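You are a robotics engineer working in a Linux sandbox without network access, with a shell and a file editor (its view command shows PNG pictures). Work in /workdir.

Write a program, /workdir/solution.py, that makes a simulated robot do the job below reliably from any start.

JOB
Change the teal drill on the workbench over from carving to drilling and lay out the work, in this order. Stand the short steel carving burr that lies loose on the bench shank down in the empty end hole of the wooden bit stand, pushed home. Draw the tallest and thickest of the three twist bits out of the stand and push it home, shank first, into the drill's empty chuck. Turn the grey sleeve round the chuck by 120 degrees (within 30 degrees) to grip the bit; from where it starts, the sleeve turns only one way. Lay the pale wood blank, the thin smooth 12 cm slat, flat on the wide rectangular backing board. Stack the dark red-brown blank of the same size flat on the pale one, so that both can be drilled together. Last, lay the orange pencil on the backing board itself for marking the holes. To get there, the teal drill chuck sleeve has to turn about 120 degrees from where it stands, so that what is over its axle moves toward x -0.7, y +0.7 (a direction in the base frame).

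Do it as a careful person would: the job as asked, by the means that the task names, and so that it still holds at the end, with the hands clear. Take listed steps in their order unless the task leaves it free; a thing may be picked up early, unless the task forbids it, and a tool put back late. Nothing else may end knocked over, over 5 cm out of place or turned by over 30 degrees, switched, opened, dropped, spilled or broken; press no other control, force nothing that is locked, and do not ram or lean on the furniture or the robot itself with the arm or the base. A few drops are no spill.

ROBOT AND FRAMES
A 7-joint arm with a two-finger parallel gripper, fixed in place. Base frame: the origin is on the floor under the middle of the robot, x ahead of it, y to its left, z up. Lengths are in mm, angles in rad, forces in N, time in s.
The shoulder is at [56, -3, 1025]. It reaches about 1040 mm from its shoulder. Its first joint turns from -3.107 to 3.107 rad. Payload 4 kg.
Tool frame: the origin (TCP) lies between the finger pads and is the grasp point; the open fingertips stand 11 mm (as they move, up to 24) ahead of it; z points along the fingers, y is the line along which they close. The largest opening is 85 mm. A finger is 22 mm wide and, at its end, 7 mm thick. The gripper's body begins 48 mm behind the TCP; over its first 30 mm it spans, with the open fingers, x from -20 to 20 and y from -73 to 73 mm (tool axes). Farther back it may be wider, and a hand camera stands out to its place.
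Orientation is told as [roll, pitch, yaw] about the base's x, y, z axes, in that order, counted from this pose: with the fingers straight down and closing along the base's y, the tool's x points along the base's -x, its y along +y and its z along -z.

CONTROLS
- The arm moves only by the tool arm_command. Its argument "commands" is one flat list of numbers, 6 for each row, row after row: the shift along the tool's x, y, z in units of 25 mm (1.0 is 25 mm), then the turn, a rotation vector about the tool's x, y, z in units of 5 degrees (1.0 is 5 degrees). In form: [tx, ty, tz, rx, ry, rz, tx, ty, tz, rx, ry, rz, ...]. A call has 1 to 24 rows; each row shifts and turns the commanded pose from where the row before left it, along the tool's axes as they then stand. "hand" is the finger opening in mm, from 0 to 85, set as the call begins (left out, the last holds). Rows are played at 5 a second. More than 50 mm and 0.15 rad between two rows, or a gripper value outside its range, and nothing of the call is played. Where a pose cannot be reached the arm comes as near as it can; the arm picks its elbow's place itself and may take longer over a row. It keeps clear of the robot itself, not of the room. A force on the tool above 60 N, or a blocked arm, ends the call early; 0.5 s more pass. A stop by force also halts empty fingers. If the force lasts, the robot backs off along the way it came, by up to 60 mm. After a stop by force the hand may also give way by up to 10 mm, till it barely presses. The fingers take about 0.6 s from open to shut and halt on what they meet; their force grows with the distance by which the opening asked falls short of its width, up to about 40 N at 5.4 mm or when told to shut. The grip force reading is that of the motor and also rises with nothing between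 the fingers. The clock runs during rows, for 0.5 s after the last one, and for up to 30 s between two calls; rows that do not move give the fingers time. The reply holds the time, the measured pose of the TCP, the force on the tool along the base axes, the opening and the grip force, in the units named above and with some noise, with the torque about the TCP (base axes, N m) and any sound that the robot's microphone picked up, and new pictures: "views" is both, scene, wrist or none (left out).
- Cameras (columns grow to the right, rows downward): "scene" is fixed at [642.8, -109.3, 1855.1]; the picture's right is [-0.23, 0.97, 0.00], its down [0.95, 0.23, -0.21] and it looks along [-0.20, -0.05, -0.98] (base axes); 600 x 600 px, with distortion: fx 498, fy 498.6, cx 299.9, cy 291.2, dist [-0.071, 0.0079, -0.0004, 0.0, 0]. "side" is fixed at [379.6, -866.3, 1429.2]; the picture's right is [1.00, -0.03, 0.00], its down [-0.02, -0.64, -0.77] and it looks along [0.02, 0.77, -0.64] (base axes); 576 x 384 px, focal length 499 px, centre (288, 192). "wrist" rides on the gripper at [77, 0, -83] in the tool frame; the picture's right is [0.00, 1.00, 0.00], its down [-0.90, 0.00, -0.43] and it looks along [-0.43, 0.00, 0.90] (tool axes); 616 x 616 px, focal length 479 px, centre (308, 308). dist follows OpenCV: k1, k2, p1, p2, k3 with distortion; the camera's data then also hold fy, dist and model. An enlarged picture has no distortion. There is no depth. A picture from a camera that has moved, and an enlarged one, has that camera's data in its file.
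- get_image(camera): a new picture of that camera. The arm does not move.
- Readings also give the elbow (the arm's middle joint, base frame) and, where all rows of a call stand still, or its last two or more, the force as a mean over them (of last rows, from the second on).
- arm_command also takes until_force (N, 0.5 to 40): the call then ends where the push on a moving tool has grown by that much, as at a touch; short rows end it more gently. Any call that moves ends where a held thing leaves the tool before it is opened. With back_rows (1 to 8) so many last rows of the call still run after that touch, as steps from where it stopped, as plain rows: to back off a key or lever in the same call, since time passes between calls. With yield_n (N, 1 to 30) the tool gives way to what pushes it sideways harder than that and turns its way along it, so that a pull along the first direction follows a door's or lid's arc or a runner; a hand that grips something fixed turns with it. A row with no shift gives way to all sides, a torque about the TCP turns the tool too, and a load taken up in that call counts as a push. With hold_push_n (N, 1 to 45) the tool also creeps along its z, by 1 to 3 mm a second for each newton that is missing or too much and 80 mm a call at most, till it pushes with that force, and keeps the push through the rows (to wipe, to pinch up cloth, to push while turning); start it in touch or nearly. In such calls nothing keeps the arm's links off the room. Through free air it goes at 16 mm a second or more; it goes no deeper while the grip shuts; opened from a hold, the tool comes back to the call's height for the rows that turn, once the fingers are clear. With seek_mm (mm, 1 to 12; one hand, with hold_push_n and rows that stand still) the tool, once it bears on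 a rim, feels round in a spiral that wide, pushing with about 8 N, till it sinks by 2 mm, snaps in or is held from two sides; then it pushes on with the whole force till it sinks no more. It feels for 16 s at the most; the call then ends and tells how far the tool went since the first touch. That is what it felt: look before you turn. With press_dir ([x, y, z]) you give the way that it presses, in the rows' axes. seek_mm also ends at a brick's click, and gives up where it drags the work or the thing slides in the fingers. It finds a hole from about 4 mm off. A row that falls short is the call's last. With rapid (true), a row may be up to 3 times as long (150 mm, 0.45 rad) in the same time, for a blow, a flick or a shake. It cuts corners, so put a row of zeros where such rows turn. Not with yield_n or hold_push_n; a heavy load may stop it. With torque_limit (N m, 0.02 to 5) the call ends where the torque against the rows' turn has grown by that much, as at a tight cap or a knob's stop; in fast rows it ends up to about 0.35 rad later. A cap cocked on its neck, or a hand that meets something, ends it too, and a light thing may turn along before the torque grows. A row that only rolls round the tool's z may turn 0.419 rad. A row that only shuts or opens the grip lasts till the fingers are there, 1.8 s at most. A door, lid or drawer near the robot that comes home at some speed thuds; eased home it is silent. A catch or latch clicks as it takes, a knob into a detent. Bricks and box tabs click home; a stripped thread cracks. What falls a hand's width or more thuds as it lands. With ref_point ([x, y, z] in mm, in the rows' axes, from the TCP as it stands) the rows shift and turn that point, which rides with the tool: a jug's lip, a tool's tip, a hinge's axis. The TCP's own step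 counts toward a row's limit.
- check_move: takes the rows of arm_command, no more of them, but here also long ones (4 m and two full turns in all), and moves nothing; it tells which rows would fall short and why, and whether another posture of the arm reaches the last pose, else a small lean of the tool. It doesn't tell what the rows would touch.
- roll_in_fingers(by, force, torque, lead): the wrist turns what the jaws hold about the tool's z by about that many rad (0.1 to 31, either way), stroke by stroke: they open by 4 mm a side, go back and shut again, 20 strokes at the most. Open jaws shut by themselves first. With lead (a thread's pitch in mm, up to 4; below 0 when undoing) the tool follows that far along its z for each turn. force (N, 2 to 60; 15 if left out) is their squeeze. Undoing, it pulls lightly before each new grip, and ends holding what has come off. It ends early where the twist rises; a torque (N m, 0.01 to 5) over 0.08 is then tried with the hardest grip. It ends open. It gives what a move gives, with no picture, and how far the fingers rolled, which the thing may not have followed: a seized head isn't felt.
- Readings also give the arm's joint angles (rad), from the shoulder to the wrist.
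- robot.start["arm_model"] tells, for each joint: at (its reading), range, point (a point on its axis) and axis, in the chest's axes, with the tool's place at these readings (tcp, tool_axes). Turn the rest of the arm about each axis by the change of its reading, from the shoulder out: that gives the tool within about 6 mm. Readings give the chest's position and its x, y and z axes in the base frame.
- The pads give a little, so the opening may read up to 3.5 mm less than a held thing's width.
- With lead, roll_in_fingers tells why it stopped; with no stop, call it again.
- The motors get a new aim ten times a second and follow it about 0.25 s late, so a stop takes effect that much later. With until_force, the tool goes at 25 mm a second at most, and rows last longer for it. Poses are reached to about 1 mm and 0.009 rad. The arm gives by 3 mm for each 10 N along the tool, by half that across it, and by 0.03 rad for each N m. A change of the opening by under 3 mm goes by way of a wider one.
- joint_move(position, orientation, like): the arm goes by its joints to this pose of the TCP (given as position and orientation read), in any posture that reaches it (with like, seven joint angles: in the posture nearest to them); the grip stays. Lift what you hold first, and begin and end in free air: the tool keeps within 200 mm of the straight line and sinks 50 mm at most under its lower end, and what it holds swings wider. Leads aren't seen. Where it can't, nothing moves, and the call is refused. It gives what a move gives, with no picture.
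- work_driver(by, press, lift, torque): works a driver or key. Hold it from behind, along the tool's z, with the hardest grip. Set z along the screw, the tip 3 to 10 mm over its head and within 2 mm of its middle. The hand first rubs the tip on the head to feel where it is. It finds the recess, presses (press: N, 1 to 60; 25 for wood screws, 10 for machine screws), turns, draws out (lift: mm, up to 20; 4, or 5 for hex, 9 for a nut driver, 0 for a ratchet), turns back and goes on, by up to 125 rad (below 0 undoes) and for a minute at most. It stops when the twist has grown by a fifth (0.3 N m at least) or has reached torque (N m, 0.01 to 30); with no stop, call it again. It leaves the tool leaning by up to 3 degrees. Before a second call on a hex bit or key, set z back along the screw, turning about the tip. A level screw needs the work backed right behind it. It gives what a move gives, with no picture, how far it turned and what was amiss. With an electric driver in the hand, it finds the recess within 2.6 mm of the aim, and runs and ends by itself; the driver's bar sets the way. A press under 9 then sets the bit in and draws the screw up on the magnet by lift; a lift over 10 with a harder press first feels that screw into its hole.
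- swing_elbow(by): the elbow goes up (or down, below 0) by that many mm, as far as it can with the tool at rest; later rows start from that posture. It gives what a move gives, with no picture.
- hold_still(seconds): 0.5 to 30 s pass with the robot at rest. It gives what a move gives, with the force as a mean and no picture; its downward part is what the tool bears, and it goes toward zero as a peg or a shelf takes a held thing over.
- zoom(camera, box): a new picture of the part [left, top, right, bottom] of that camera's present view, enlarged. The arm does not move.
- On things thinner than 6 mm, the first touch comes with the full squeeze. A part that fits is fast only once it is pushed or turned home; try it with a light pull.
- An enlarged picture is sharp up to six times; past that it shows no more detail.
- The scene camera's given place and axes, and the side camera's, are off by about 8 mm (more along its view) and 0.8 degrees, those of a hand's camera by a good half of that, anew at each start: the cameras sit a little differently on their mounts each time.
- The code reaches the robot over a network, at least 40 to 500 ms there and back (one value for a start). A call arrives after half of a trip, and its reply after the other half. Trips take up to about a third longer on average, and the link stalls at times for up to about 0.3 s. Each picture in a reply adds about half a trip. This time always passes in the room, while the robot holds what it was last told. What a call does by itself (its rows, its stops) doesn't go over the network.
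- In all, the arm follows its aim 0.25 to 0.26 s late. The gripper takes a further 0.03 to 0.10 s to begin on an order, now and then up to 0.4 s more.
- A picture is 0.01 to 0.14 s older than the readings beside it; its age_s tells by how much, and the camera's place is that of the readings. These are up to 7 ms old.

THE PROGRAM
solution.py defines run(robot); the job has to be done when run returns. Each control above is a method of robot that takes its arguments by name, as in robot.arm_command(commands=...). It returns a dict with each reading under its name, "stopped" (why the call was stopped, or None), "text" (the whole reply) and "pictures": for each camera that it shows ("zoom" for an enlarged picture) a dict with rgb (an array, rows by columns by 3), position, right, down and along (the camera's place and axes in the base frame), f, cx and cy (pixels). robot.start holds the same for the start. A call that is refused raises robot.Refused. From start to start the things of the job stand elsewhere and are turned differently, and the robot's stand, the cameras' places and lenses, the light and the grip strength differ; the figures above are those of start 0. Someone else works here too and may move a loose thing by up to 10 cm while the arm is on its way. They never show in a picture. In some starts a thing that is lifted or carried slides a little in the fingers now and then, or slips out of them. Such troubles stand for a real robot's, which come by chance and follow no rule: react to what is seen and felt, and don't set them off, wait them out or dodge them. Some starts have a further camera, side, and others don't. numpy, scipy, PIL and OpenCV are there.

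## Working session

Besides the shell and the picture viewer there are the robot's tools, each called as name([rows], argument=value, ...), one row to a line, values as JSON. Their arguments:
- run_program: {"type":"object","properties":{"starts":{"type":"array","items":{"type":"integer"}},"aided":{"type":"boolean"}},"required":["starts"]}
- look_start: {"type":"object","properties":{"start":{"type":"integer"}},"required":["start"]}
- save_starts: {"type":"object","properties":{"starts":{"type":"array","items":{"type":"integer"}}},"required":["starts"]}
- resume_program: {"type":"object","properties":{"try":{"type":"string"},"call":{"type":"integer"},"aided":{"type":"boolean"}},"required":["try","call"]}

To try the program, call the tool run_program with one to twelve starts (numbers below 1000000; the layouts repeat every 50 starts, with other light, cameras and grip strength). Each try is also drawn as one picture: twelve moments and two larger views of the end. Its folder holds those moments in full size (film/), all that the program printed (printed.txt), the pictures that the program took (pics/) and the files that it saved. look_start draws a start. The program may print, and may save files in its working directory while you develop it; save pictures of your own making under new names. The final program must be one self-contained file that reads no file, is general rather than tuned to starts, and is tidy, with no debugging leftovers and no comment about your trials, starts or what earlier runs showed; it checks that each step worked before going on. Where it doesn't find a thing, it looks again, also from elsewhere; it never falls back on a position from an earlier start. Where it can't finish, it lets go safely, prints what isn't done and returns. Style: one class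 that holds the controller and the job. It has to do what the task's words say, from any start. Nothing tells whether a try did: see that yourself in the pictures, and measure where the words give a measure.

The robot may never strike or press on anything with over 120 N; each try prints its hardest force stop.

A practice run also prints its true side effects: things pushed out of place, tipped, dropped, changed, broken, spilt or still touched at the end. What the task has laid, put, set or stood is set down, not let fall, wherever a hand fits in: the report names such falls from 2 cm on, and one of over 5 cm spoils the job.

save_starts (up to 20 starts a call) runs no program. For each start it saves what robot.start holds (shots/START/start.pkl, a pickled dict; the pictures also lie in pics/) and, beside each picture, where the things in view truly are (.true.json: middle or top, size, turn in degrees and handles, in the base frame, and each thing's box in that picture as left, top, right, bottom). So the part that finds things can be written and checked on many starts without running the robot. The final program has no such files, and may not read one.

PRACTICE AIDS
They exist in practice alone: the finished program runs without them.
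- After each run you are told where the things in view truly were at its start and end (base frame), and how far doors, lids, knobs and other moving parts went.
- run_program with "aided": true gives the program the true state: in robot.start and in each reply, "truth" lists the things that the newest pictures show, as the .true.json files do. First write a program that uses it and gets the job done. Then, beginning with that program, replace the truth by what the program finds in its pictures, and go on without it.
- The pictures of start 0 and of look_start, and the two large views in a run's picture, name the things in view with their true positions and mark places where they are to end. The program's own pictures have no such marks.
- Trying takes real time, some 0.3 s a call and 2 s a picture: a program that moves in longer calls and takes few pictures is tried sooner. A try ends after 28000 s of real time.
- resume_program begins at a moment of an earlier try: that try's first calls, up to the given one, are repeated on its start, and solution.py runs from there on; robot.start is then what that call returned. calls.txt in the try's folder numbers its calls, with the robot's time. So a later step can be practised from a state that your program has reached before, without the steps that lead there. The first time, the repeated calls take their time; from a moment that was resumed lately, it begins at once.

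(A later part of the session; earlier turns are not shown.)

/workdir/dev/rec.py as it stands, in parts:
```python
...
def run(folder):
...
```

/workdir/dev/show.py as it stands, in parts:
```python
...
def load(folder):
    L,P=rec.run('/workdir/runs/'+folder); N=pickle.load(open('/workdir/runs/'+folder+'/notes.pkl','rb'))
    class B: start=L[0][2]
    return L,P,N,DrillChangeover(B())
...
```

run_program(starts=[221,261,267,274,276,278,279,282,283,284])

```text
start 221: the program ran to its end; ended at 844 s after 408 calls; force stops 0; side effects: none; picture: runs/032_start221/film.png
truly, at the start (base frame, mm): carving burr middle [314.0, -328.0, 803.0], turned 73.0 degrees; fourth stand hole top [437.0, -313.0, 808.0], turned -45.0 degrees; thick drill bit middle [457.0, -293.0, 857.0], turned -135.0 degrees; teal drill chuck mouth top [430.0, -495.0, 835.0], turned 134.0 degrees; teal drill chuck sleeve middle [421.0, -504.0, 835.0], turned to 0.0 degrees (shut 0.0, open 240.0); pale wood blank middle [431.0, -188.0, 809.0], turned 64.0 degrees; backing board top [750.0, -184.0, 822.0], turned -45.0 degrees; dark wood blank middle [601.0, -24.0, 809.0], turned -58.0 degrees; orange pencil middle [726.0, 33.0, 803.0], turned 124.0 degrees; thin drill bit middle [496.0, -253.0, 847.0], turned -135.0 degrees; medium drill bit middle [477.0, -273.0, 852.0], turned -135.0 degrees; wooden bit stand middle [467.0, -283.0, 817.0], turned -135.0 degrees
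truly, at the end (base frame, mm): carving burr middle [437.0, -311.0, 834.0], turned 33.0 degrees; fourth stand hole top [437.0, -312.0, 808.0], turned -45.0 degrees; thick drill bit middle [465.0, -461.0, 832.0], turned -119.0 degrees; teal drill chuck mouth top [430.0, -495.0, 835.0], turned 134.0 degrees; teal drill chuck sleeve middle [421.0, -504.0, 835.0], turned to 119.3 degrees (shut 0.0, open 240.0); pale wood blank middle [679.0, -255.0, 831.0], turned 45.0 degrees; backing board top [750.0, -184.0, 822.0], turned -45.0 degrees; dark wood blank middle [679.0, -255.0, 849.0], turned -135.0 degrees; orange pencil middle [785.0, -146.0, 825.0], turned -135.0 degrees; backing board middle [750.0, -184.0, 811.0], turned -135.0 degrees; wood paring middle [902.0, -180.0, 802.0], turned 55.0 degrees; sanding block middle [1004.0, -170.0, 815.0], turned -135.0 degrees; thin drill bit middle [496.0, -253.0, 847.0], turned -135.0 degrees; medium drill bit middle [477.0, -273.0, 852.0], turned -135.0 degrees; open polish tin middle [972.0, -350.0, 814.0], turned -45.0 degrees; wood paring middle [658.0, -431.0, 802.0], turned -15.0 degrees
truly, parts that move: teal drill chuck sleeve turns from 0 (shut) to 240 (open) degrees: 0 at the start, 0 to 119.3 on the way, 119.3 at the end; teal drill chuck turns from 0 (shut) to 360 (open) degrees: 0 at the start, -0.1 to 0 on the way, -0.1 at the end; middle bench drawer slides from 0 (shut) to 360 (open) mm: 0 at the start, 0 to 0 on the way, 0 at the end; teal drill direction switch slides from 0 (shut) to 6 (open) mm: -0 at the start, -0 to -0 on the way, -0 at the end; teal drill trigger slides from 0 (shut) to 9 (open) mm: -0 at the start, -0 to -0 on the way, -0 at the end; teal drill lock button slides from 0 (shut)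 to 4 (open) mm: -0 at the start, -0 to -0 on the way, -0 at the end; vice jaw slides from -30 (shut) to 15 (open) mm: 0 at the start, 0 to 0 on the way, 0 at the end; vice screw bar turns from -2700 (shut) to 1350 (open) degrees: 0 at the start, 0 to 0 on the way, 0 at the end
stack_dark: the dark blank is no longer where it was
The job is done.
calls 409 cpu 85 MB 284

start 261: the program ran to its end; ended at 2651 s after 1184 calls; force stops 0; side effects: blank on the floor; picture: runs/032_start261/film.png
truly, at the start (base frame, mm): carving burr middle [40.0, -404.0, 803.0], turned 28.0 degrees; fourth stand hole top [138.0, -480.0, 808.0], turned -90.0 degrees; thick drill bit middle [166.0, -480.0, 857.0], turned 180.0 degrees; teal drill chuck mouth top [4.0, -604.0, 835.0], turned 89.0 degrees; teal drill chuck sleeve middle [-9.0, -604.0, 835.0], turned to 0.0 degrees (shut 0.0, open 240.0); pale wood blank middle [287.0, -329.0, 809.0], turned -141.0 degrees; backing board top [450.0, -610.0, 822.0], turned -90.0 degrees; dark wood blank middle [442.0, -398.0, 809.0], turned 175.0 degrees; orange pencil middle [582.0, -468.0, 803.0], turned 37.0 degrees; medium drill bit middle [194.0, -480.0, 852.0], turned -180.0 degrees; thin drill bit middle [222.0, -480.0, 847.0], turned 180.0 degrees; wooden bit stand middle [180.0, -480.0, 817.0], turned 180.0 degrees; teal drill chuck middle [1.0, -604.0, 835.0], turned to 0.0 degrees (shut 0.0, open 360.0)
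truly, at the end (base frame, mm): carving burr middle [138.0, -480.0, 834.0], turned -13.0 degrees; fourth stand hole top [138.0, -480.0, 808.0], turned -90.0 degrees; thick drill bit middle [53.0, -605.0, 832.0], turned -116.0 degrees; teal drill chuck mouth top [4.0, -604.0, 835.0], turned 88.0 degrees; teal drill chuck sleeve middle [-9.0, -604.0, 835.0], turned to 119.5 degrees (shut 0.0, open 240.0); pale wood blank middle [349.0, -611.0, 831.0], turned -180.0 degrees; backing board top [450.0, -610.0, 822.0], turned -90.0 degrees; dark wood blank middle [435.0, -217.0, 22.0], turned 62.0 degrees; orange pencil middle [582.0, -468.0, 803.0], turned 37.0 degrees; quench tin middle [-355.0, -570.0, 848.0], turned -90.0 degrees; teal drill middle [-148.0, -679.0, 827.0], turned -1.0 degrees; teal drill direction switch middle [-181.0, -644.0, 827.0], slid to -0.0 (shut 0.0, open 6.0); teal drill trigger middle [-188.0, -666.0, 828.0], slid to -0.0 (shut 0.0, open 9.0); teal drill chuck middle [1.0, -604.0, 835.0], turned to -0.1 degrees (shut 0.0, open 360.0); right bench drawer middle [-280.0, -482.0, 656.0], slid to 0.0 (shut 0.0, open 360.0); water jug middle [-520.0, -585.0, 872.0], turned -180.0 degrees
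truly, parts that move: teal drill chuck sleeve turns from 0 (shut) to 240 (open) degrees: 0 at the start, 0 to 119.5 on the way, 119.5 at the end; teal drill chuck turns from 0 (shut) to 360 (open) degrees: 0 at the start, -0.1 to 0 on the way, -0.1 at the end; middle bench drawer slides from 0 (shut) to 360 (open) mm: 0 at the start, 0 to 0 on the way, 0 at the end; teal drill direction switch slides from 0 (shut) to 6 (open) mm: -0 at the start, -0 to -0 on the way, -0 at the end; teal drill trigger slides from 0 (shut) to 9 (open) mm: -0 at the start, -0 to -0 on the way, -0 at the end; teal drill lock button slides from 0 (shut) to 4 (open) mm: -0 at the start, -0 to -0 on the way, -0 at the end; left bench drawer slides from 0 (shut) to 360 (open) mm: 0 at the start, 0 to 0 on the way, 0 at the end; right bench drawer slides from 0 (shut) to 360 (open) mm: 0 at the start, 0 to 0 on the way, 0 at the end
stack_dark: the dark blank slipped out of the fingers
stack_dark: the dark blank is nowhere to be seen
stack_dark: the dark blank is nowhere to be seen
stack_dark: the dark blank is nowhere to be seen
stack_dark: the dark blank is nowhere to be seen
stack_dark: the dark blank is nowhere to be seen
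stack_dark: the dark blank is nowhere to be seen
stack_dark: the dark blank is nowhere to be seen
stack_dark: the dark blank is nowhere to be seen
Not done: stack the dark blank on the pale one; lay the pencil on the board
calls 1185 cpu 237 MB 291

start 267: the program ran to its end; ended at 751 s after 409 calls; force stops 0; side effects: none; picture: runs/032_start267/film.png
truly, at the start (base frame, mm): carving burr middle [40.0, -404.0, 803.0], turned 28.0 degrees; fourth stand hole top [138.0, -480.0, 808.0], turned -90.0 degrees; thick drill bit middle [166.0, -480.0, 857.0], turned 180.0 degrees; teal drill chuck mouth top [4.0, -604.0, 835.0], turned 89.0 degrees; teal drill chuck sleeve middle [-9.0, -604.0, 835.0], turned to 0.0 degrees (shut 0.0, open 240.0); pale wood blank middle [233.0, -395.0, 809.0], turned -179.0 degrees; backing board top [450.0, -610.0, 822.0], turned -90.0 degrees; dark wood blank middle [503.0, -327.0, 809.0], turned -86.0 degrees; orange pencil middle [761.0, -381.0, 803.0], turned -114.0 degrees; medium drill bit middle [194.0, -480.0, 852.0], turned -180.0 degrees; thin drill bit middle [222.0, -480.0, 847.0], turned 180.0 degrees; wooden bit stand middle [180.0, -480.0, 817.0], turned 180.0 degrees; teal drill chuck middle [1.0, -604.0, 835.0], turned to 0.0 degrees (shut 0.0, open 360.0)
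truly, at the end (base frame, mm): carving burr middle [139.0, -480.0, 834.0], turned -9.0 degrees; fourth stand hole top [138.0, -481.0, 808.0], turned -90.0 degrees; thick drill bit middle [53.0, -606.0, 832.0], turned 80.0 degrees; teal drill chuck mouth top [4.0, -605.0, 835.0], turned 88.0 degrees; teal drill chuck sleeve middle [-9.0, -605.0, 835.0], turned to 119.9 degrees (shut 0.0, open 240.0); pale wood blank middle [350.0, -611.0, 831.0], turned -180.0 degrees; backing board top [450.0, -610.0, 822.0], turned -90.0 degrees; dark wood blank middle [351.0, -611.0, 849.0], turned -180.0 degrees; orange pencil middle [520.0, -609.0, 825.0], turned 0.0 degrees; backing board middle [450.0, -610.0, 811.0], turned -180.0 degrees; wood paring middle [560.0, -715.0, 802.0], turned 10.0 degrees; sanding block middle [640.0, -780.0, 815.0], turned 180.0 degrees; open polish tin middle [490.0, -885.0, 814.0], turned -90.0 degrees; wood paring middle [210.0, -720.0, 802.0], turned -60.0 degrees; wood paring middle [780.0, -560.0, 802.0], turned -30.0 degrees; wooden bit stand middle [180.0, -480.0, 817.0], turned -180.0 degrees
truly, parts that move: teal drill chuck sleeve turns from 0 (shut) to 240 (open) degrees: 0 at the start, 0 to 120 on the way, 119.9 at the end; teal drill chuck turns from 0 (shut) to 360 (open) degrees: 0 at the start, -0.1 to 0 on the way, -0.1 at the end; middle bench drawer slides from 0 (shut) to 360 (open) mm: 0 at the start, 0 to 0 on the way, 0 at the end; teal drill direction switch slides from 0 (shut) to 6 (open) mm: -0 at the start, -0 to -0 on the way, -0 at the end; teal drill trigger slides from 0 (shut) to 9 (open) mm: -0 at the start, -0 to -0 on the way, -0 at the end; teal drill lock button slides from 0 (shut) to 4 (open) mm: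 -0 at the start, -0 to -0 on the way, -0 at the end; left bench drawer slides from 0 (shut) to 360 (open) mm: 0 at the start, 0 to 0 on the way, 0 at the end; vice screw bar turns from -2700 (shut) to 1350 (open) degrees: 0 at the start, 0 to 0 on the way, 0 at the end
lay_pale: the pale blank is no longer where it was
The job is done.
calls 410 cpu 93 MB 288

start 274: the program ran to its end; ended at 750 s after 356 calls; force stops 0; side effects: none; picture: runs/032_start274/film.png
truly, at the start (base frame, mm): carving burr middle [40.0, -404.0, 803.0], turned 28.0 degrees; fourth stand hole top [138.0, -480.0, 808.0], turned -90.0 degrees; thick drill bit middle [166.0, -480.0, 857.0], turned 180.0 degrees; teal drill chuck mouth top [4.0, -604.0, 835.0], turned 89.0 degrees; teal drill chuck sleeve middle [-9.0, -604.0, 835.0], turned to 0.0 degrees (shut 0.0, open 240.0); pale wood blank middle [242.0, -317.0, 809.0], turned 126.0 degrees; backing board top [450.0, -610.0, 822.0], turned -90.0 degrees; dark wood blank middle [440.0, -297.0, 809.0], turned -10.0 degrees; orange pencil middle [650.0, -368.0, 803.0], turned -44.0 degrees; teal drill chuck middle [1.0, -604.0, 835.0], turned to 0.0 degrees (shut 0.0, open 360.0); medium drill bit middle [194.0, -480.0, 852.0], turned 180.0 degrees; wooden bit stand middle [180.0, -480.0, 817.0], turned 180.0 degrees; thin drill bit middle [222.0, -480.0, 847.0], turned 180.0 degrees; teal drill middle [-147.0, -680.0, 827.0], turned 0.0 degrees; teal drill direction switch middle [-180.0, -646.0, 827.0], slid to -0.0 (shut 0.0, open 6.0)
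truly, at the end (base frame, mm): carving burr middle [138.0, -481.0, 834.0], turned -7.0 degrees; fourth stand hole top [138.0, -480.0, 808.0], turned -90.0 degrees; thick drill bit middle [53.0, -604.0, 832.0], turned 73.0 degrees; teal drill chuck mouth top [4.0, -604.0, 835.0], turned 89.0 degrees; teal drill chuck sleeve middle [-9.0, -604.0, 835.0], turned to 119.1 degrees (shut 0.0, open 240.0); pale wood blank middle [349.0, -611.0, 831.0], turned -180.0 degrees; backing board top [450.0, -610.0, 822.0], turned -90.0 degrees; dark wood blank middle [350.0, -609.0, 849.0], turned -180.0 degrees; orange pencil middle [520.0, -612.0, 825.0], turned -20.0 degrees; backing board middle [450.0, -610.0, 811.0], turned 180.0 degrees; wood paring middle [560.0, -715.0, 802.0], turned 10.0 degrees; sanding block middle [640.0, -780.0, 815.0], turned 180.0 degrees; medium drill bit middle [194.0, -480.0, 852.0], turned 180.0 degrees; open polish tin middle [490.0, -885.0, 814.0], turned -90.0 degrees; wood paring middle [210.0, -720.0, 802.0], turned -60.0 degrees; wood paring middle [780.0, -560.0, 802.0], turned -30.0 degrees
truly, parts that move: teal drill chuck sleeve turns from 0 (shut) to 240 (open) degrees: 0 at the start, 0 to 119.1 on the way, 119.1 at the end; teal drill chuck turns from 0 (shut) to 360 (open) degrees: 0 at the start, -0.1 to 0 on the way, -0.1 at the end; teal drill direction switch slides from 0 (shut) to 6 (open) mm: -0 at the start, -0 to -0 on the way, -0 at the end; middle bench drawer slides from 0 (shut) to 360 (open) mm: 0 at the start, 0 to 0 on the way, 0 at the end; teal drill trigger slides from 0 (shut) to 9 (open) mm: -0 at the start, -0 to -0 on the way, -0 at the end; teal drill lock button slides from 0 (shut) to 4 (open) mm: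 -0 at the start, -0 to -0 on the way, -0 at the end; left bench drawer slides from 0 (shut) to 360 (open) mm: 0 at the start, 0 to 0 on the way, 0 at the end; vice screw bar turns from -2700 (shut) to 1350 (open) degrees: 0 at the start, 0 to 0 on the way, 0 at the end
The job is done.
calls 357 cpu 83 MB 290

start 276: the program ran to its end; ended at 701 s after 363 calls; force stops 0; side effects: none; picture: runs/032_start276/film.png
truly, at the start (base frame, mm): carving burr middle [90.0, -404.0, 803.0], turned 28.0 degrees; fourth stand hole top [188.0, -480.0, 808.0], turned -90.0 degrees; thick drill bit middle [216.0, -480.0, 857.0], turned 180.0 degrees; teal drill chuck mouth top [54.0, -604.0, 835.0], turned 89.0 degrees; teal drill chuck sleeve middle [41.0, -604.0, 835.0], turned to 0.0 degrees (shut 0.0, open 240.0); pale wood blank middle [224.0, -604.0, 809.0], turned -9.0 degrees; backing board top [500.0, -610.0, 822.0], turned -90.0 degrees; dark wood blank middle [278.0, -326.0, 809.0], turned 81.0 degrees; orange pencil middle [583.0, -354.0, 803.0], turned -169.0 degrees; medium drill bit middle [244.0, -480.0, 852.0], turned 180.0 degrees; thin drill bit middle [272.0, -480.0, 847.0], turned 180.0 degrees; wooden bit stand middle [230.0, -480.0, 817.0], turned 180.0 degrees
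truly, at the end (base frame, mm): carving burr middle [188.0, -480.0, 834.0], turned 13.0 degrees; fourth stand hole top [188.0, -480.0, 808.0], turned -90.0 degrees; thick drill bit middle [103.0, -605.0, 832.0], turned 80.0 degrees; teal drill chuck mouth top [54.0, -604.0, 835.0], turned 88.0 degrees; teal drill chuck sleeve middle [41.0, -604.0, 835.0], turned to 119.4 degrees (shut 0.0, open 240.0); pale wood blank middle [399.0, -610.0, 831.0], turned 0.0 degrees; backing board top [500.0, -610.0, 822.0], turned -90.0 degrees; dark wood blank middle [397.0, -608.0, 849.0], turned -180.0 degrees; orange pencil middle [551.0, -607.0, 825.0], turned 160.0 degrees; backing board middle [500.0, -610.0, 811.0], turned 180.0 degrees; wood paring middle [610.0, -715.0, 802.0], turned 10.0 degrees; sanding block middle [690.0, -780.0, 815.0], turned 180.0 degrees; thin drill bit middle [272.0, -480.0, 847.0], turned 180.0 degrees; medium drill bit middle [244.0, -480.0, 852.0], turned 180.0 degrees; open polish tin middle [540.0, -885.0, 814.0], turned -90.0 degrees; wood paring middle [830.0, -560.0, 802.0], turned -30.0 degrees
truly, parts that move: teal drill chuck sleeve turns from 0 (shut) to 240 (open) degrees: 0 at the start, 0 to 119.4 on the way, 119.4 at the end; teal drill chuck turns from 0 (shut) to 360 (open) degrees: 0 at the start, 0 to 0.2 on the way, 0.1 at the end; middle bench drawer slides from 0 (shut) to 360 (open) mm: 0 at the start, 0 to 0 on the way, 0 at the end; teal drill direction switch slides from 0 (shut) to 6 (open) mm: -0 at the start, -0 to -0 on the way, -0 at the end; teal drill trigger slides from 0 (shut) to 9 (open) mm: -0 at the start, -0 to -0 on the way, -0 at the end; teal drill lock button slides from 0 (shut) to 4 (open) mm: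 -0 at the start, -0 to -0 on the way, -0 at the end; vice screw bar turns from -2700 (shut) to 1350 (open) degrees: 0 at the start, 0 to 0 on the way, 0 at the end; vice jaw slides from -30 (shut) to 15 (open) mm: 0 at the start, 0 to 0 on the way, 0 at the end
The job is done.
calls 364 cpu 80 MB 286

start 278: the program ran to its end; ended at 883 s after 428 calls; force stops 0; side effects: none; picture: runs/032_start278/film.png
truly, at the start (base frame, mm): carving burr middle [40.0, -404.0, 803.0], turned 28.0 degrees; fourth stand hole top [138.0, -480.0, 808.0], turned -90.0 degrees; thick drill bit middle [166.0, -480.0, 857.0], turned 180.0 degrees; teal drill chuck mouth top [4.0, -604.0, 835.0], turned 89.0 degrees; teal drill chuck sleeve middle [-9.0, -604.0, 835.0], turned to 0.0 degrees (shut 0.0, open 240.0); pale wood blank middle [275.0, -384.0, 809.0], turned 159.0 degrees; backing board top [450.0, -610.0, 822.0], turned -90.0 degrees; dark wood blank middle [534.0, -313.0, 809.0], turned -74.0 degrees; orange pencil middle [623.0, -314.0, 803.0], turned 110.0 degrees; medium drill bit middle [194.0, -480.0, 852.0], turned 180.0 degrees; backing board middle [450.0, -610.0, 811.0], turned 180.0 degrees; wooden bit stand middle [180.0, -480.0, 817.0], turned 180.0 degrees
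truly, at the end (base frame, mm): carving burr middle [138.0, -480.0, 834.0], turned -7.0 degrees; fourth stand hole top [138.0, -481.0, 808.0], turned -89.0 degrees; thick drill bit middle [53.0, -606.0, 832.0], turned 80.0 degrees; teal drill chuck mouth top [4.0, -605.0, 835.0], turned 88.0 degrees; teal drill chuck sleeve middle [-9.0, -604.0, 835.0], turned to 119.3 degrees (shut 0.0, open 240.0); pale wood blank middle [349.0, -610.0, 831.0], turned -180.0 degrees; backing board top [450.0, -610.0, 822.0], turned -90.0 degrees; dark wood blank middle [351.0, -609.0, 849.0], turned 0.0 degrees; orange pencil middle [501.0, -610.0, 825.0], turned -180.0 degrees; backing board middle [450.0, -610.0, 811.0], turned 180.0 degrees; wood paring middle [560.0, -715.0, 802.0], turned 10.0 degrees; sanding block middle [640.0, -780.0, 815.0], turned 180.0 degrees; medium drill bit middle [194.0, -480.0, 852.0], turned -179.0 degrees; open polish tin middle [490.0, -885.0, 814.0], turned -90.0 degrees; wood paring middle [210.0, -720.0, 802.0], turned -60.0 degrees; wood paring middle [780.0, -560.0, 802.0], turned -30.0 degrees
truly, parts that move: teal drill chuck sleeve turns from 0 (shut) to 240 (open) degrees: 0 at the start, 0 to 119.3 on the way, 119.3 at the end; teal drill chuck turns from 0 (shut) to 360 (open) degrees: 0 at the start, -0.1 to 0 on the way, -0.1 at the end; teal drill direction switch slides from 0 (shut) to 6 (open) mm: -0 at the start, -0 to -0 on the way, -0 at the end; teal drill trigger slides from 0 (shut) to 9 (open) mm: -0 at the start, -0 to -0 on the way, -0 at the end; teal drill lock button slides from 0 (shut) to 4 (open) mm: -0 at the start, -0 to -0 on the way, -0 at the end; vice screw bar turns from -2700 (shut) to 1350 (open)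 degrees: 0 at the start, 0 to 0 on the way, 0 at the end; vice jaw slides from -30 (shut) to 15 (open) mm: 0 at the start, 0 to 0 on the way, 0 at the end; left bench drawer slides from 0 (shut) to 360 (open) mm: 0 at the start, 0 to 0 on the way, 0 at the end
lay_pencil: the pencil is no longer where it was
The job is done.
calls 429 cpu 94 MB 287

start 279: the program ran to its end; ended at 769 s after 413 calls; force stops 0; side effects: none; picture: runs/032_start279/film.png
truly, at the start (base frame, mm): carving burr middle [314.0, -328.0, 803.0], turned 73.0 degrees; fourth stand hole top [437.0, -312.0, 808.0], turned -45.0 degrees; thick drill bit middle [457.0, -293.0, 857.0], turned -135.0 degrees; teal drill chuck mouth top [430.0, -495.0, 835.0], turned 134.0 degrees; teal drill chuck sleeve middle [421.0, -504.0, 835.0], turned to 0.0 degrees (shut 0.0, open 240.0); pale wood blank middle [354.0, -175.0, 809.0], turned -5.0 degrees; backing board top [750.0, -184.0, 822.0], turned -45.0 degrees; dark wood blank middle [721.0, -4.0, 809.0], turned 62.0 degrees; orange pencil middle [562.0, 35.0, 803.0], turned -153.0 degrees; medium drill bit middle [477.0, -273.0, 852.0], turned -135.0 degrees; thin drill bit middle [496.0, -253.0, 847.0], turned -135.0 degrees; wooden bit stand middle [467.0, -283.0, 817.0], turned -135.0 degrees; teal drill chuck middle [428.0, -497.0, 835.0], turned to 0.0 degrees (shut 0.0, open 360.0)
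truly, at the end (base frame, mm): carving burr middle [438.0, -313.0, 834.0], turned 46.0 degrees; fourth stand hole top [437.0, -312.0, 808.0], turned -45.0 degrees; thick drill bit middle [466.0, -461.0, 832.0], turned -71.0 degrees; teal drill chuck mouth top [431.0, -496.0, 835.0], turned 133.0 degrees; teal drill chuck sleeve middle [421.0, -504.0, 835.0], turned to 119.7 degrees (shut 0.0, open 240.0); pale wood blank middle [677.0, -256.0, 831.0], turned 45.0 degrees; backing board top [750.0, -184.0, 822.0], turned -45.0 degrees; dark wood blank middle [677.0, -255.0, 849.0], turned 45.0 degrees; orange pencil middle [784.0, -148.0, 825.0], turned -135.0 degrees; backing board middle [750.0, -184.0, 811.0], turned -135.0 degrees; wood paring middle [902.0, -180.0, 802.0], turned 55.0 degrees; sanding block middle [1004.0, -169.0, 815.0], turned -135.0 degrees; thin drill bit middle [496.0, -253.0, 847.0], turned -135.0 degrees; medium drill bit middle [477.0, -273.0, 852.0], turned -135.0 degrees; open polish tin middle [972.0, -350.0, 814.0], turned -45.0 degrees; wood paring middle [658.0, -431.0, 802.0], turned -15.0 degrees
truly, parts that move: teal drill chuck sleeve turns from 0 (shut) to 240 (open) degrees: 0 at the start, 0 to 119.7 on the way, 119.7 at the end; teal drill chuck turns from 0 (shut) to 360 (open) degrees: 0 at the start, -0.1 to 0 on the way, -0.1 at the end; middle bench drawer slides from 0 (shut) to 360 (open) mm: 0 at the start, 0 to 0 on the way, 0 at the end; teal drill trigger slides from 0 (shut) to 9 (open) mm: -0 at the start, -0 to -0 on the way, -0 at the end; teal drill direction switch slides from 0 (shut) to 6 (open) mm: -0 at the start, -0 to -0 on the way, -0 at the end; teal drill lock button slides from 0 (shut) to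 4 (open) mm: -0 at the start, -0 to -0 on the way, -0 at the end; left bench drawer slides from 0 (shut) to 360 (open) mm: 0 at the start, 0 to 0 on the way, 0 at the end; vice jaw slides from -30 (shut) to 15 (open) mm: 0 at the start, 0 to 0 on the way, 0 at the end
lay_pencil: the pencil is no longer where it was
The job is done.
calls 414 cpu 91 MB 288

start 282: the program ran to its end; ended at 928 s after 454 calls; force stops 0; side effects: none; picture: runs/032_start282/film.png
truly, at the start (base frame, mm): carving burr middle [279.0, -292.0, 803.0], turned 73.0 degrees; fourth stand hole top [402.0, -277.0, 808.0], turned -45.0 degrees; thick drill bit middle [422.0, -257.0, 857.0], turned -135.0 degrees; teal drill chuck mouth top [394.0, -459.0, 835.0], turned 134.0 degrees; teal drill chuck sleeve middle [385.0, -468.0, 835.0], turned to 0.0 degrees (shut 0.0, open 240.0); pale wood blank middle [453.0, -42.0, 809.0], turned 98.0 degrees; backing board top [714.0, -148.0, 822.0], turned -45.0 degrees; dark wood blank middle [616.0, -22.0, 809.0], turned -96.0 degrees; orange pencil middle [792.0, 135.0, 803.0], turned 142.0 degrees; teal drill middle [342.0, -620.0, 827.0], turned 45.0 degrees; teal drill chuck middle [393.0, -461.0, 835.0], turned to 0.0 degrees (shut 0.0, open 360.0); teal drill direction switch middle [294.0, -619.0, 827.0], slid to -0.0 (shut 0.0, open 6.0); teal drill trigger middle [305.0, -640.0, 828.0], slid to -0.0 (shut 0.0, open 9.0); quench tin middle [117.0, -689.0, 848.0], turned -45.0 degrees; teal drill lock button middle [296.0, -682.0, 848.0], slid to -0.0 (shut 0.0, open 4.0); wooden bit stand middle [431.0, -247.0, 817.0], turned -135.0 degrees
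truly, at the end (base frame, mm): fourth stand hole top [402.0, -277.0, 808.0], turned -45.0 degrees; thick drill bit middle [431.0, -426.0, 832.0], turned -122.0 degrees; teal drill chuck mouth top [395.0, -460.0, 835.0], turned 133.0 degrees; teal drill chuck sleeve middle [386.0, -469.0, 835.0], turned to 117.6 degrees (shut 0.0, open 240.0); pale wood blank middle [643.0, -220.0, 831.0], turned 45.0 degrees; backing board top [714.0, -148.0, 822.0], turned -45.0 degrees; dark wood blank middle [642.0, -220.0, 849.0], turned 45.0 degrees; orange pencil middle [751.0, -114.0, 825.0], turned -135.0 degrees; backing board middle [714.0, -148.0, 811.0], turned -135.0 degrees; wood paring middle [866.0, -145.0, 802.0], turned 55.0 degrees; sanding block middle [969.0, -134.0, 815.0], turned -135.0 degrees; open polish tin middle [937.0, -314.0, 814.0], turned -45.0 degrees; wood paring middle [912.0, 121.0, 802.0], turned 15.0 degrees; wooden bit stand middle [431.0, -247.0, 817.0], turned -135.0 degrees; paint brush middle [813.0, -431.0, 808.0], turned -135.0 degrees; polishing block middle [1068.0, -176.0, 814.0], turned -125.0 degrees
truly, parts that move: teal drill chuck sleeve turns from 0 (shut) to 240 (open) degrees: 0 at the start, 0 to 117.6 on the way, 117.6 at the end; teal drill chuck turns from 0 (shut) to 360 (open) degrees: 0 at the start, 0 to 0.3 on the way, 0.2 at the end; teal drill direction switch slides from 0 (shut) to 6 (open) mm: -0 at the start, -0 to -0 on the way, -0 at the end; teal drill trigger slides from 0 (shut) to 9 (open) mm: -0 at the start, -0 to -0 on the way, -0 at the end; teal drill lock button slides from 0 (shut) to 4 (open) mm: -0 at the start, -0 to -0 on the way, -0 at the end; vice jaw slides from -30 (shut) to 15 (open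) mm: 0 at the start, 0 to 0 on the way, 0 at the end; left bench drawer slides from 0 (shut) to 360 (open) mm: 0 at the start, 0 to 0 on the way, 0 at the end; vice screw bar turns from -2700 (shut) to 1350 (open) degrees: 0 at the start, 0 to 0 on the way, 0 at the end
stack_dark: the dark blank slipped out of the fingers
stack_dark: the dark blank slipped out of the fingers
The job is done.
calls 455 cpu 93 MB 287

start 283: the program ran to its end; ended at 876 s after 419 calls; force stops 0; side effects: none; picture: runs/032_start283/film.png
truly, at the start (base frame, mm): carving burr middle [279.0, -292.0, 803.0], turned 73.0 degrees; fourth stand hole top [402.0, -277.0, 808.0], turned -45.0 degrees; thick drill bit middle [422.0, -257.0, 857.0], turned -135.0 degrees; teal drill chuck mouth top [394.0, -459.0, 835.0], turned 134.0 degrees; teal drill chuck sleeve middle [385.0, -468.0, 835.0], turned to 0.0 degrees (shut 0.0, open 240.0); pale wood blank middle [286.0, -183.0, 809.0], turned 11.0 degrees; backing board top [714.0, -148.0, 822.0], turned -45.0 degrees; dark wood blank middle [590.0, 94.0, 809.0], turned 149.0 degrees; orange pencil middle [727.0, 122.0, 803.0], turned 23.0 degrees; thin drill bit middle [461.0, -218.0, 847.0], turned -135.0 degrees; medium drill bit middle [441.0, -237.0, 852.0], turned -135.0 degrees; wooden bit stand middle [431.0, -247.0, 817.0], turned -135.0 degrees; backing board middle [714.0, -148.0, 811.0], turned -135.0 degrees
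truly, at the end (base frame, mm): carving burr middle [401.0, -276.0, 834.0], turned 50.0 degrees; fourth stand hole top [402.0, -277.0, 808.0], turned -45.0 degrees; thick drill bit middle [431.0, -425.0, 832.0], turned -37.0 degrees; teal drill chuck mouth top [395.0, -460.0, 835.0], turned 133.0 degrees; teal drill chuck sleeve middle [386.0, -469.0, 835.0], turned to 120.0 degrees (shut 0.0, open 240.0); pale wood blank middle [643.0, -219.0, 831.0], turned -135.0 degrees; backing board top [714.0, -148.0, 822.0], turned -45.0 degrees; dark wood blank middle [643.0, -219.0, 849.0], turned 45.0 degrees; orange pencil middle [749.0, -87.0, 825.0], turned 45.0 degrees; backing board middle [714.0, -148.0, 811.0], turned -135.0 degrees; wood paring middle [866.0, -145.0, 802.0], turned 55.0 degrees; sanding block middle [969.0, -134.0, 815.0], turned -135.0 degrees; wood paring middle [912.0, 121.0, 802.0], turned 15.0 degrees; medium drill bit middle [441.0, -237.0, 852.0], turned -135.0 degrees; open polish tin middle [937.0, -314.0, 814.0], turned -45.0 degrees; wooden bit stand middle [431.0, -247.0, 817.0], turned -135.0 degrees
truly, parts that move: teal drill chuck sleeve turns from 0 (shut) to 240 (open) degrees: 0 at the start, 0 to 120 on the way, 120 at the end; teal drill chuck turns from 0 (shut) to 360 (open) degrees: 0 at the start, -0.1 to 0 on the way, -0.1 at the end; teal drill direction switch slides from 0 (shut) to 6 (open) mm: -0 at the start, -0 to -0 on the way, -0 at the end; teal drill trigger slides from 0 (shut) to 9 (open) mm: -0 at the start, -0 to -0 on the way, -0 at the end; teal drill lock button slides from 0 (shut) to 4 (open) mm: -0 at the start, -0 to -0 on the way, -0 at the end; vice jaw slides from -30 (shut) to 15 (open) mm: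 0 at the start, 0 to 0 on the way, 0 at the end; vice screw bar turns from -2700 (shut) to 1350 (open) degrees: 0 at the start, 0 to 0 on the way, 0 at the end; spring clamp arm turns from 0 (shut) to 42 (open) degrees: -0 at the start, -0 to -0 on the way, -0 at the end
lay_pencil: the pencil is no longer where it was
The job is done.
calls 420 cpu 88 MB 282

start 284: the program ran to its end; ended at 797 s after 368 calls; force stops 0; side effects: none; picture: runs/032_start284/film.png
truly, at the start (base frame, mm): carving burr middle [314.0, -328.0, 803.0], turned 73.0 degrees; fourth stand hole top [437.0, -312.0, 808.0], turned -45.0 degrees; thick drill bit middle [457.0, -293.0, 857.0], turned -135.0 degrees; teal drill chuck mouth top [430.0, -495.0, 835.0], turned 134.0 degrees; teal drill chuck sleeve middle [421.0, -504.0, 835.0], turned to 0.0 degrees (shut 0.0, open 240.0); pale wood blank middle [683.0, -24.0, 809.0], turned 105.0 degrees; backing board top [750.0, -184.0, 822.0], turned -45.0 degrees; dark wood blank middle [664.0, 138.0, 809.0], turned 62.0 degrees; orange pencil middle [870.0, 84.0, 803.0], turned 154.0 degrees; thin drill bit middle [496.0, -253.0, 847.0], turned -135.0 degrees; medium drill bit middle [477.0, -273.0, 852.0], turned -135.0 degrees; wooden bit stand middle [467.0, -283.0, 817.0], turned -135.0 degrees
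truly, at the end (base frame, mm): carving burr middle [437.0, -312.0, 834.0], turned 37.0 degrees; fourth stand hole top [437.0, -312.0, 808.0], turned -45.0 degrees; thick drill bit middle [466.0, -461.0, 832.0], turned -119.0 degrees; teal drill chuck mouth top [430.0, -495.0, 835.0], turned 134.0 degrees; teal drill chuck sleeve middle [421.0, -504.0, 835.0], turned to 118.7 degrees (shut 0.0, open 240.0); pale wood blank middle [678.0, -256.0, 831.0], turned 45.0 degrees; backing board top [750.0, -184.0, 822.0], turned -45.0 degrees; dark wood blank middle [679.0, -255.0, 849.0], turned -135.0 degrees; orange pencil middle [785.0, -148.0, 825.0], turned -135.0 degrees; backing board middle [750.0, -184.0, 811.0], turned -135.0 degrees; wood paring middle [902.0, -180.0, 802.0], turned 55.0 degrees; sanding block middle [1004.0, -169.0, 815.0], turned -135.0 degrees; thin drill bit middle [496.0, -253.0, 847.0], turned -135.0 degrees; medium drill bit middle [477.0, -273.0, 852.0], turned -135.0 degrees; open polish tin middle [972.0, -350.0, 814.0], turned -45.0 degrees; wood paring middle [658.0, -431.0, 802.0], turned -15.0 degrees
truly, parts that move: teal drill chuck sleeve turns from 0 (shut) to 240 (open) degrees: 0 at the start, 0 to 118.7 on the way, 118.7 at the end; teal drill chuck turns from 0 (shut) to 360 (open) degrees: 0 at the start, -0.1 to 0 on the way, -0.1 at the end; middle bench drawer slides from 0 (shut) to 360 (open) mm: 0 at the start, 0 to 0 on the way, 0 at the end; teal drill direction switch slides from 0 (shut) to 6 (open) mm: -0 at the start, -0 to -0 on the way, -0 at the end; teal drill trigger slides from 0 (shut) to 9 (open) mm: -0 at the start, -0 to -0 on the way, -0 at the end; teal drill lock button slides from 0 (shut)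 to 4 (open) mm: -0 at the start, -0 to -0 on the way, -0 at the end; vice jaw slides from -30 (shut) to 15 (open) mm: 0 at the start, 0 to 0 on the way, 0 at the end; left bench drawer slides from 0 (shut) to 360 (open) mm: 0 at the start, 0 to 0 on the way, 0 at the end
The job is done.
calls 369 cpu 81 MB 285
```

```bash
cd /workdir; grep -nE '^(STEP|FOUND|SETB|LOAD|WATCH)' runs/032_start261/diag.txt | cut -c1-200 | tail -32; cat dev/rec.py | head -40; cd dev; OMP_NUM_THREADS=1 python3 - <<'E'
import rec,numpy as np
L,P=rec.run('/workdir/runs/032_start261')
idx=[i for i,l in enumerate(L) if isinstance(l[2],dict) and 'held thing' in str(l[2].get('stopped'))]
print(idx)
for i in range(max(0,(idx or [330])[0]-16),(idx or [330])[0]+3):
    n,a,r=L[i][:3]
    print(i,n,{k:(v if k!='commands' else len(v)//6) for k,v in a.items() if k not in('like',)}, r.get('position'),np.round(r.get('orientation'),2),r.get('width'),r.get('stopped'),r.get('time_s'))
E
```

```text
342:LOAD bit was no truth NOW no truth
364:FOUND drill [ -52.  -603.8  836. ] no truth
396:STEP turn_sleeve 0
423:STEP lay_pale 0
433:FOUND board [ 450.2 -609.8  822. ] no truth
443:FOUND pale blank [ 287.2 -328.5  818. ] no truth
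449:WATCH pale blank no truth
453:WATCH pale blank no truth
464:LOAD pale blank was no truth NOW no truth
479:FOUND pale blank [ 349.4 -610.7  840. ] no truth
480:STEP stack_dark 0
490:FOUND dark blank [ 442.2 -397.8  818. ] no truth
496:WATCH dark blank no truth
500:WATCH dark blank no truth
509:SETBACK stack_dark the dark blank slipped out of the fingers
542:STEP stack_dark 1
700:SETBACK stack_dark the dark blank is nowhere to be seen
701:STEP stack_dark 2
862:SETBACK stack_dark the dark blank is nowhere to be seen
863:STEP stack_dark 3
1021:SETBACK stack_dark the dark blank is nowhere to be seen
1022:STEP stack_dark 4
1172:SETBACK stack_dark the dark blank is nowhere to be seen
1173:STEP stack_dark 5
1332:SETBACK stack_dark the dark blank is nowhere to be seen
1333:STEP stack_dark 6
1488:SETBACK stack_dark the dark blank is nowhere to be seen
1489:STEP stack_dark 7
1647:SETBACK stack_dark the dark blank is nowhere to be seen
1648:STEP stack_dark 8
1798:SETBACK stack_dark the dark blank is nowhere to be seen
1799:STEP rise 0
"""Load pictures + log of a run."""
import json,glob,pickle,re,cv2,numpy as np,os
def pic(f):
    d=json.load(open(f[:-4]+'.json')); d={k:(np.array(v) if isinstance(v,list) else v) for k,v in d.items()}
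    d['rgb']=cv2.imread(f)[...,::-1].copy(); d['file']=f; return d
def run(folder):
    L=pickle.load(open(folder+'/log.pkl','rb'))
    files=sorted(glob.glob(folder+'/pics/*.png'))
    files=[f for f in files if re.match(r'\d\d\d_(wrist|zoom|scene|side)\.png',os.path.basename(f))]
    P=[pic(f) for f in files]; out=[]
    for i,(n,k,r) in enumerate(L):
        for c,p in r.get('pictures',{}).items():
            for q in P:
                if 'i' not in q and q['file'].endswith(c+'.png') and np.allclose(q['position'],p['position'],atol=0.06) and abs(q['f']-p['f'])<0.06:
                    q['i']=i; q['cam']=k.get('camera',c); q['reply']=r if 'position' in r else [x[2] for x in L[:i] if 'position' in x[2]][-1]; q['logged']=p; out.append(q); break
    return L,out
def truth(L,i,name):
    for n,k,r in L[:i+1][::-1]:
        for t in r.get('truth',[]):
            if t['name']==name: return t
[314]
298 joint_move {'position': [454.92867494040655, -372.7287177402943, 1010.523091305759], 'orientation': [0.0, 0.44515745995636413, 1.047197551196597]} [455.0, -372.8, 1010.9] [-0.    0.44  1.04] 85.2 None 665.1
299 arm_command {'commands': 1, 'until_force': 7.0} [454.9, -372.9, 1010.9] [0.   0.44 1.04] 85.2 None 666.3
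300 arm_command {'commands': 4, 'hand': 85.0} [454.9, -372.9, 1010.9] [0.   0.44 1.04] 85.2 None 668.0Traceback (most recent call last):
  File "<stdin>", line 7, in <module>
    return _wrapfunc(a, 'round', decimals=decimals, out=out)
    return _wrapit(obj, method, *args, **kwds)
    result = getattr(arr, method)(*args, **kwds)
TypeError: unsupported operand type(s) for *: 'NoneType' and 'float'
```

View /workdir/runs/032_start261/film.png

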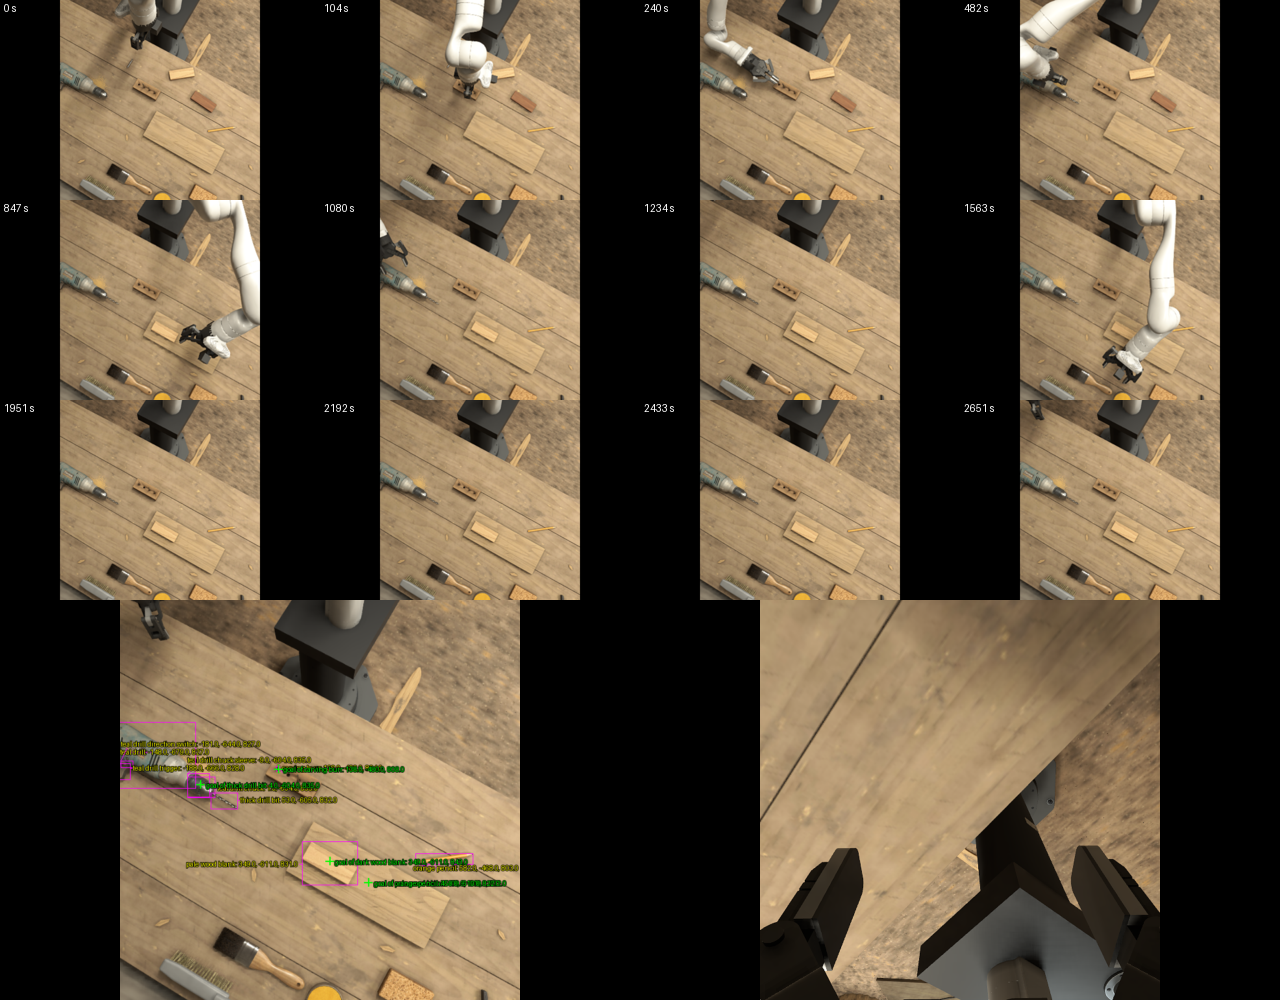

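```bash
cd /workdir/dev; OMP_NUM_THREADS=1 python3 - <<'E'
import rec,numpy as np,pickle
L=pickle.load(open('/workdir/runs/032_start261/log.pkl','rb'))
for i in range(302,318):
    n,a,r=L[i][:3]
    if 'position' in r: print(i,n,{k:(np.round(v,2).tolist() if k!='commands' else len(v)//6) for k,v in a.items() if k!='camera'}, r.get('position'),np.round(r.get('orientation'),2),r.get('width'),r.get('stopped'),r.get('time_s'),r.get('joint angles'))
print(L[314][2]['text'])
E
sed -n 500,512p /workdir/runs/032_start261/diag.txt | cut -c1-250
```

```text
302 joint_move {'position': [442.15, -397.79, 988.39], 'orientation': [0.0, 0.0, -0.09], 'like': [-0.81, 0.62, 0.0, 1.17, -0.0, 1.35, -2.42]} [441.6, -397.9, 988.6] [-0.   -0.   -0.09] 85.2 None 672.5 [-0.768, 0.616, 0.077, 1.18, -0.045, 1.344, -2.389]
303 arm_command {'commands': 13, 'until_force': 7.0} [441.6, -397.5, 867.3] [-0.   -0.   -0.09] 85.2 None 678.3 [-0.771, 0.728, 0.066, 1.384, -0.052, 1.026, -2.382]
304 arm_command {'commands': 4, 'hand': 59.0} [441.7, -397.3, 867.2] [-0.   -0.   -0.09] 59.2 None 680.2 [-0.771, 0.728, 0.066, 1.384, -0.051, 1.026, -2.382]
306 arm_command {'commands': 9, 'until_force': 4.0} [441.6, -397.9, 825.1] [-0.   -0.   -0.09] 59.2 None 683.8 [-0.78, 0.785, 0.049, 1.424, -0.044, 0.93, -2.388]
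308 arm_command {'commands': 2} [441.8, -397.9, 825.8] [-0.   -0.   -0.09] 59.2 None 686.0 [-0.78, 0.785, 0.049, 1.424, -0.044, 0.93, -2.388]
309 arm_command {'commands': 2} [442.6, -397.7, 827.0] [-0.   -0.   -0.09] 59.2 None 687.3 [-0.778, 0.784, 0.049, 1.421, -0.044, 0.934, -2.389]
310 arm_command {'commands': 1, 'until_force': 3.0} [442.1, -398.5, 822.2] [ 0.    0.   -0.09] 59.2 None 688.5 [-0.782, 0.796, 0.049, 1.415, -0.047, 0.935, -2.384]
311 arm_command {'commands': 4, 'hand': 0.0} [442.1, -397.4, 822.0] [ 0.    0.   -0.09] 45.1 None 690.4 [-0.778, 0.792, 0.052, 1.421, -0.045, 0.93, -2.388]
312 arm_command {'commands': 5} [442.7, -397.0, 872.5] [ 0.    0.   -0.09] 45.1 None 692.4 [-0.768, 0.726, 0.066, 1.37, -0.051, 1.049, -2.386]
313 arm_command {'commands': 4} [442.5, -398.6, 990.1] [ 0.    0.   -0.09] 45.1 None 694.1 [-0.768, 0.621, 0.075, 1.164, -0.044, 1.358, -2.389]
314 joint_move {'position': [242.51, -486.39, 1014.21], 'orientation': [0.0, 0.45, 3.14], 'like': [-1.68, 0.49, -0.33, 1.44, -0.31, 1.17, 1.5]} [442.5, -398.8, 990.0] [ 0.    0.   -0.09] 0.0 the held thing left the tool; the commanded pose is now the measured one 695.3 [-0.77, 0.621, 0.075, 1.164, -0.044, 1.358, -2.389]
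315 arm_command {'commands': 4, 'hand': 12.0} [442.5, -398.8, 990.0] [ 0.    0.   -0.09] 12.0 None 697.2 [-0.77, 0.621, 0.075, 1.164, -0.044, 1.358, -2.389]
316 joint_move {'position': [468.03, -377.65, 1010.52], 'orientation': [-0.0, 0.45, 0.7], 'like': [-0.52, 0.72, 0.0, 1.01, 0.42, 1.57, -1.96]} [468.5, -377.4, 1011.3] [0.   0.44 0.7 ] 12.0 None 699.7 [-0.52, 0.721, 0.003, 1.011, 0.414, 1.571, -1.953]
317 arm_command {'commands': 1, 'until_force': 7.0} [468.3, -377.5, 1010.9] [0.   0.44 0.7 ] 12.0 None 700.9 [-0.52, 0.721, 0.003, 1.012, 0.414, 1.571, -1.955]
time_s: 695.3
position: [442.5, -398.8, 990.0]
orientation: [0.0, 0.0, -0.087]
contact_force: [-0.4, -0.2, 0.0]
wrist_torque: [0.0, -0.03, 0.05]
width: 0.0
gripper_force: 18.5
joint angles: [-0.77, 0.621, 0.075, 1.164, -0.044, 1.358, -2.389]
elbow: [230.6, -173.4, 1367.9]
chest position: [0.1, 0.1, 1024.6]
chest axes: [[1.0, 0.0, 0.0], [0.0, 1.0, 0.0], [0.0, 0.0, 1.0]]
heard: thud, thud
stopped: the held thing left the tool; the commanded pose is now the measured one
WATCH dark blank no truth
   #308 686.0 arm_c  [441.8, -397.9, 825.8] F[0.0, 0.0, 0.0] T[0.0, 0.01, -0.03] w59.2/0.0  
   #309 687.3 arm_c  [442.6, -397.7, 827.0] F[-0.1, 0.5, 0.6] T[0.0, -0.02, 0.02] w59.2/0.0  
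   #310 688.5 arm_c {'until_force': 3.0} [442.1, -398.5, 822.2] F[-0.6, 0.1, 0.2] T[-0.01, -0.01, -0.01] w59.2/0.1  
   #311 690.4 arm_c {'hand': 0.0} [442.1, -397.4, 822.0] F[-0.18, -0.06, 0.48] T[0.02, 0.0, -0.01] w45.1/24.0  
   #312 692.4 arm_c  [442.7, -397.0, 872.5] F[0.5, 0.3, -0.7] T[0.01, 0.02, 0.0] w45.1/24.3  
find pale blank
   #313 694.1 arm_c  [442.5, -398.6, 990.1] F[-0.3, -0.6, -1.6] T[-0.01, 0.0, 0.02] w45.1/0.5  
   #314 695.3 joint  [442.5, -398.8, 990.0] F[-0.4, -0.2, 0.0] T[0.0, -0.03, 0.05] w0.0/18.5 the held thing left the tool; the commanded pose is now the  ['heard: thud, thud']
SETBACK stack_dark the dark blank slipped out of the fingers
Traceback (most recent call last):
  File "solution.py", line 1319, in wrapped
    try: step()
```

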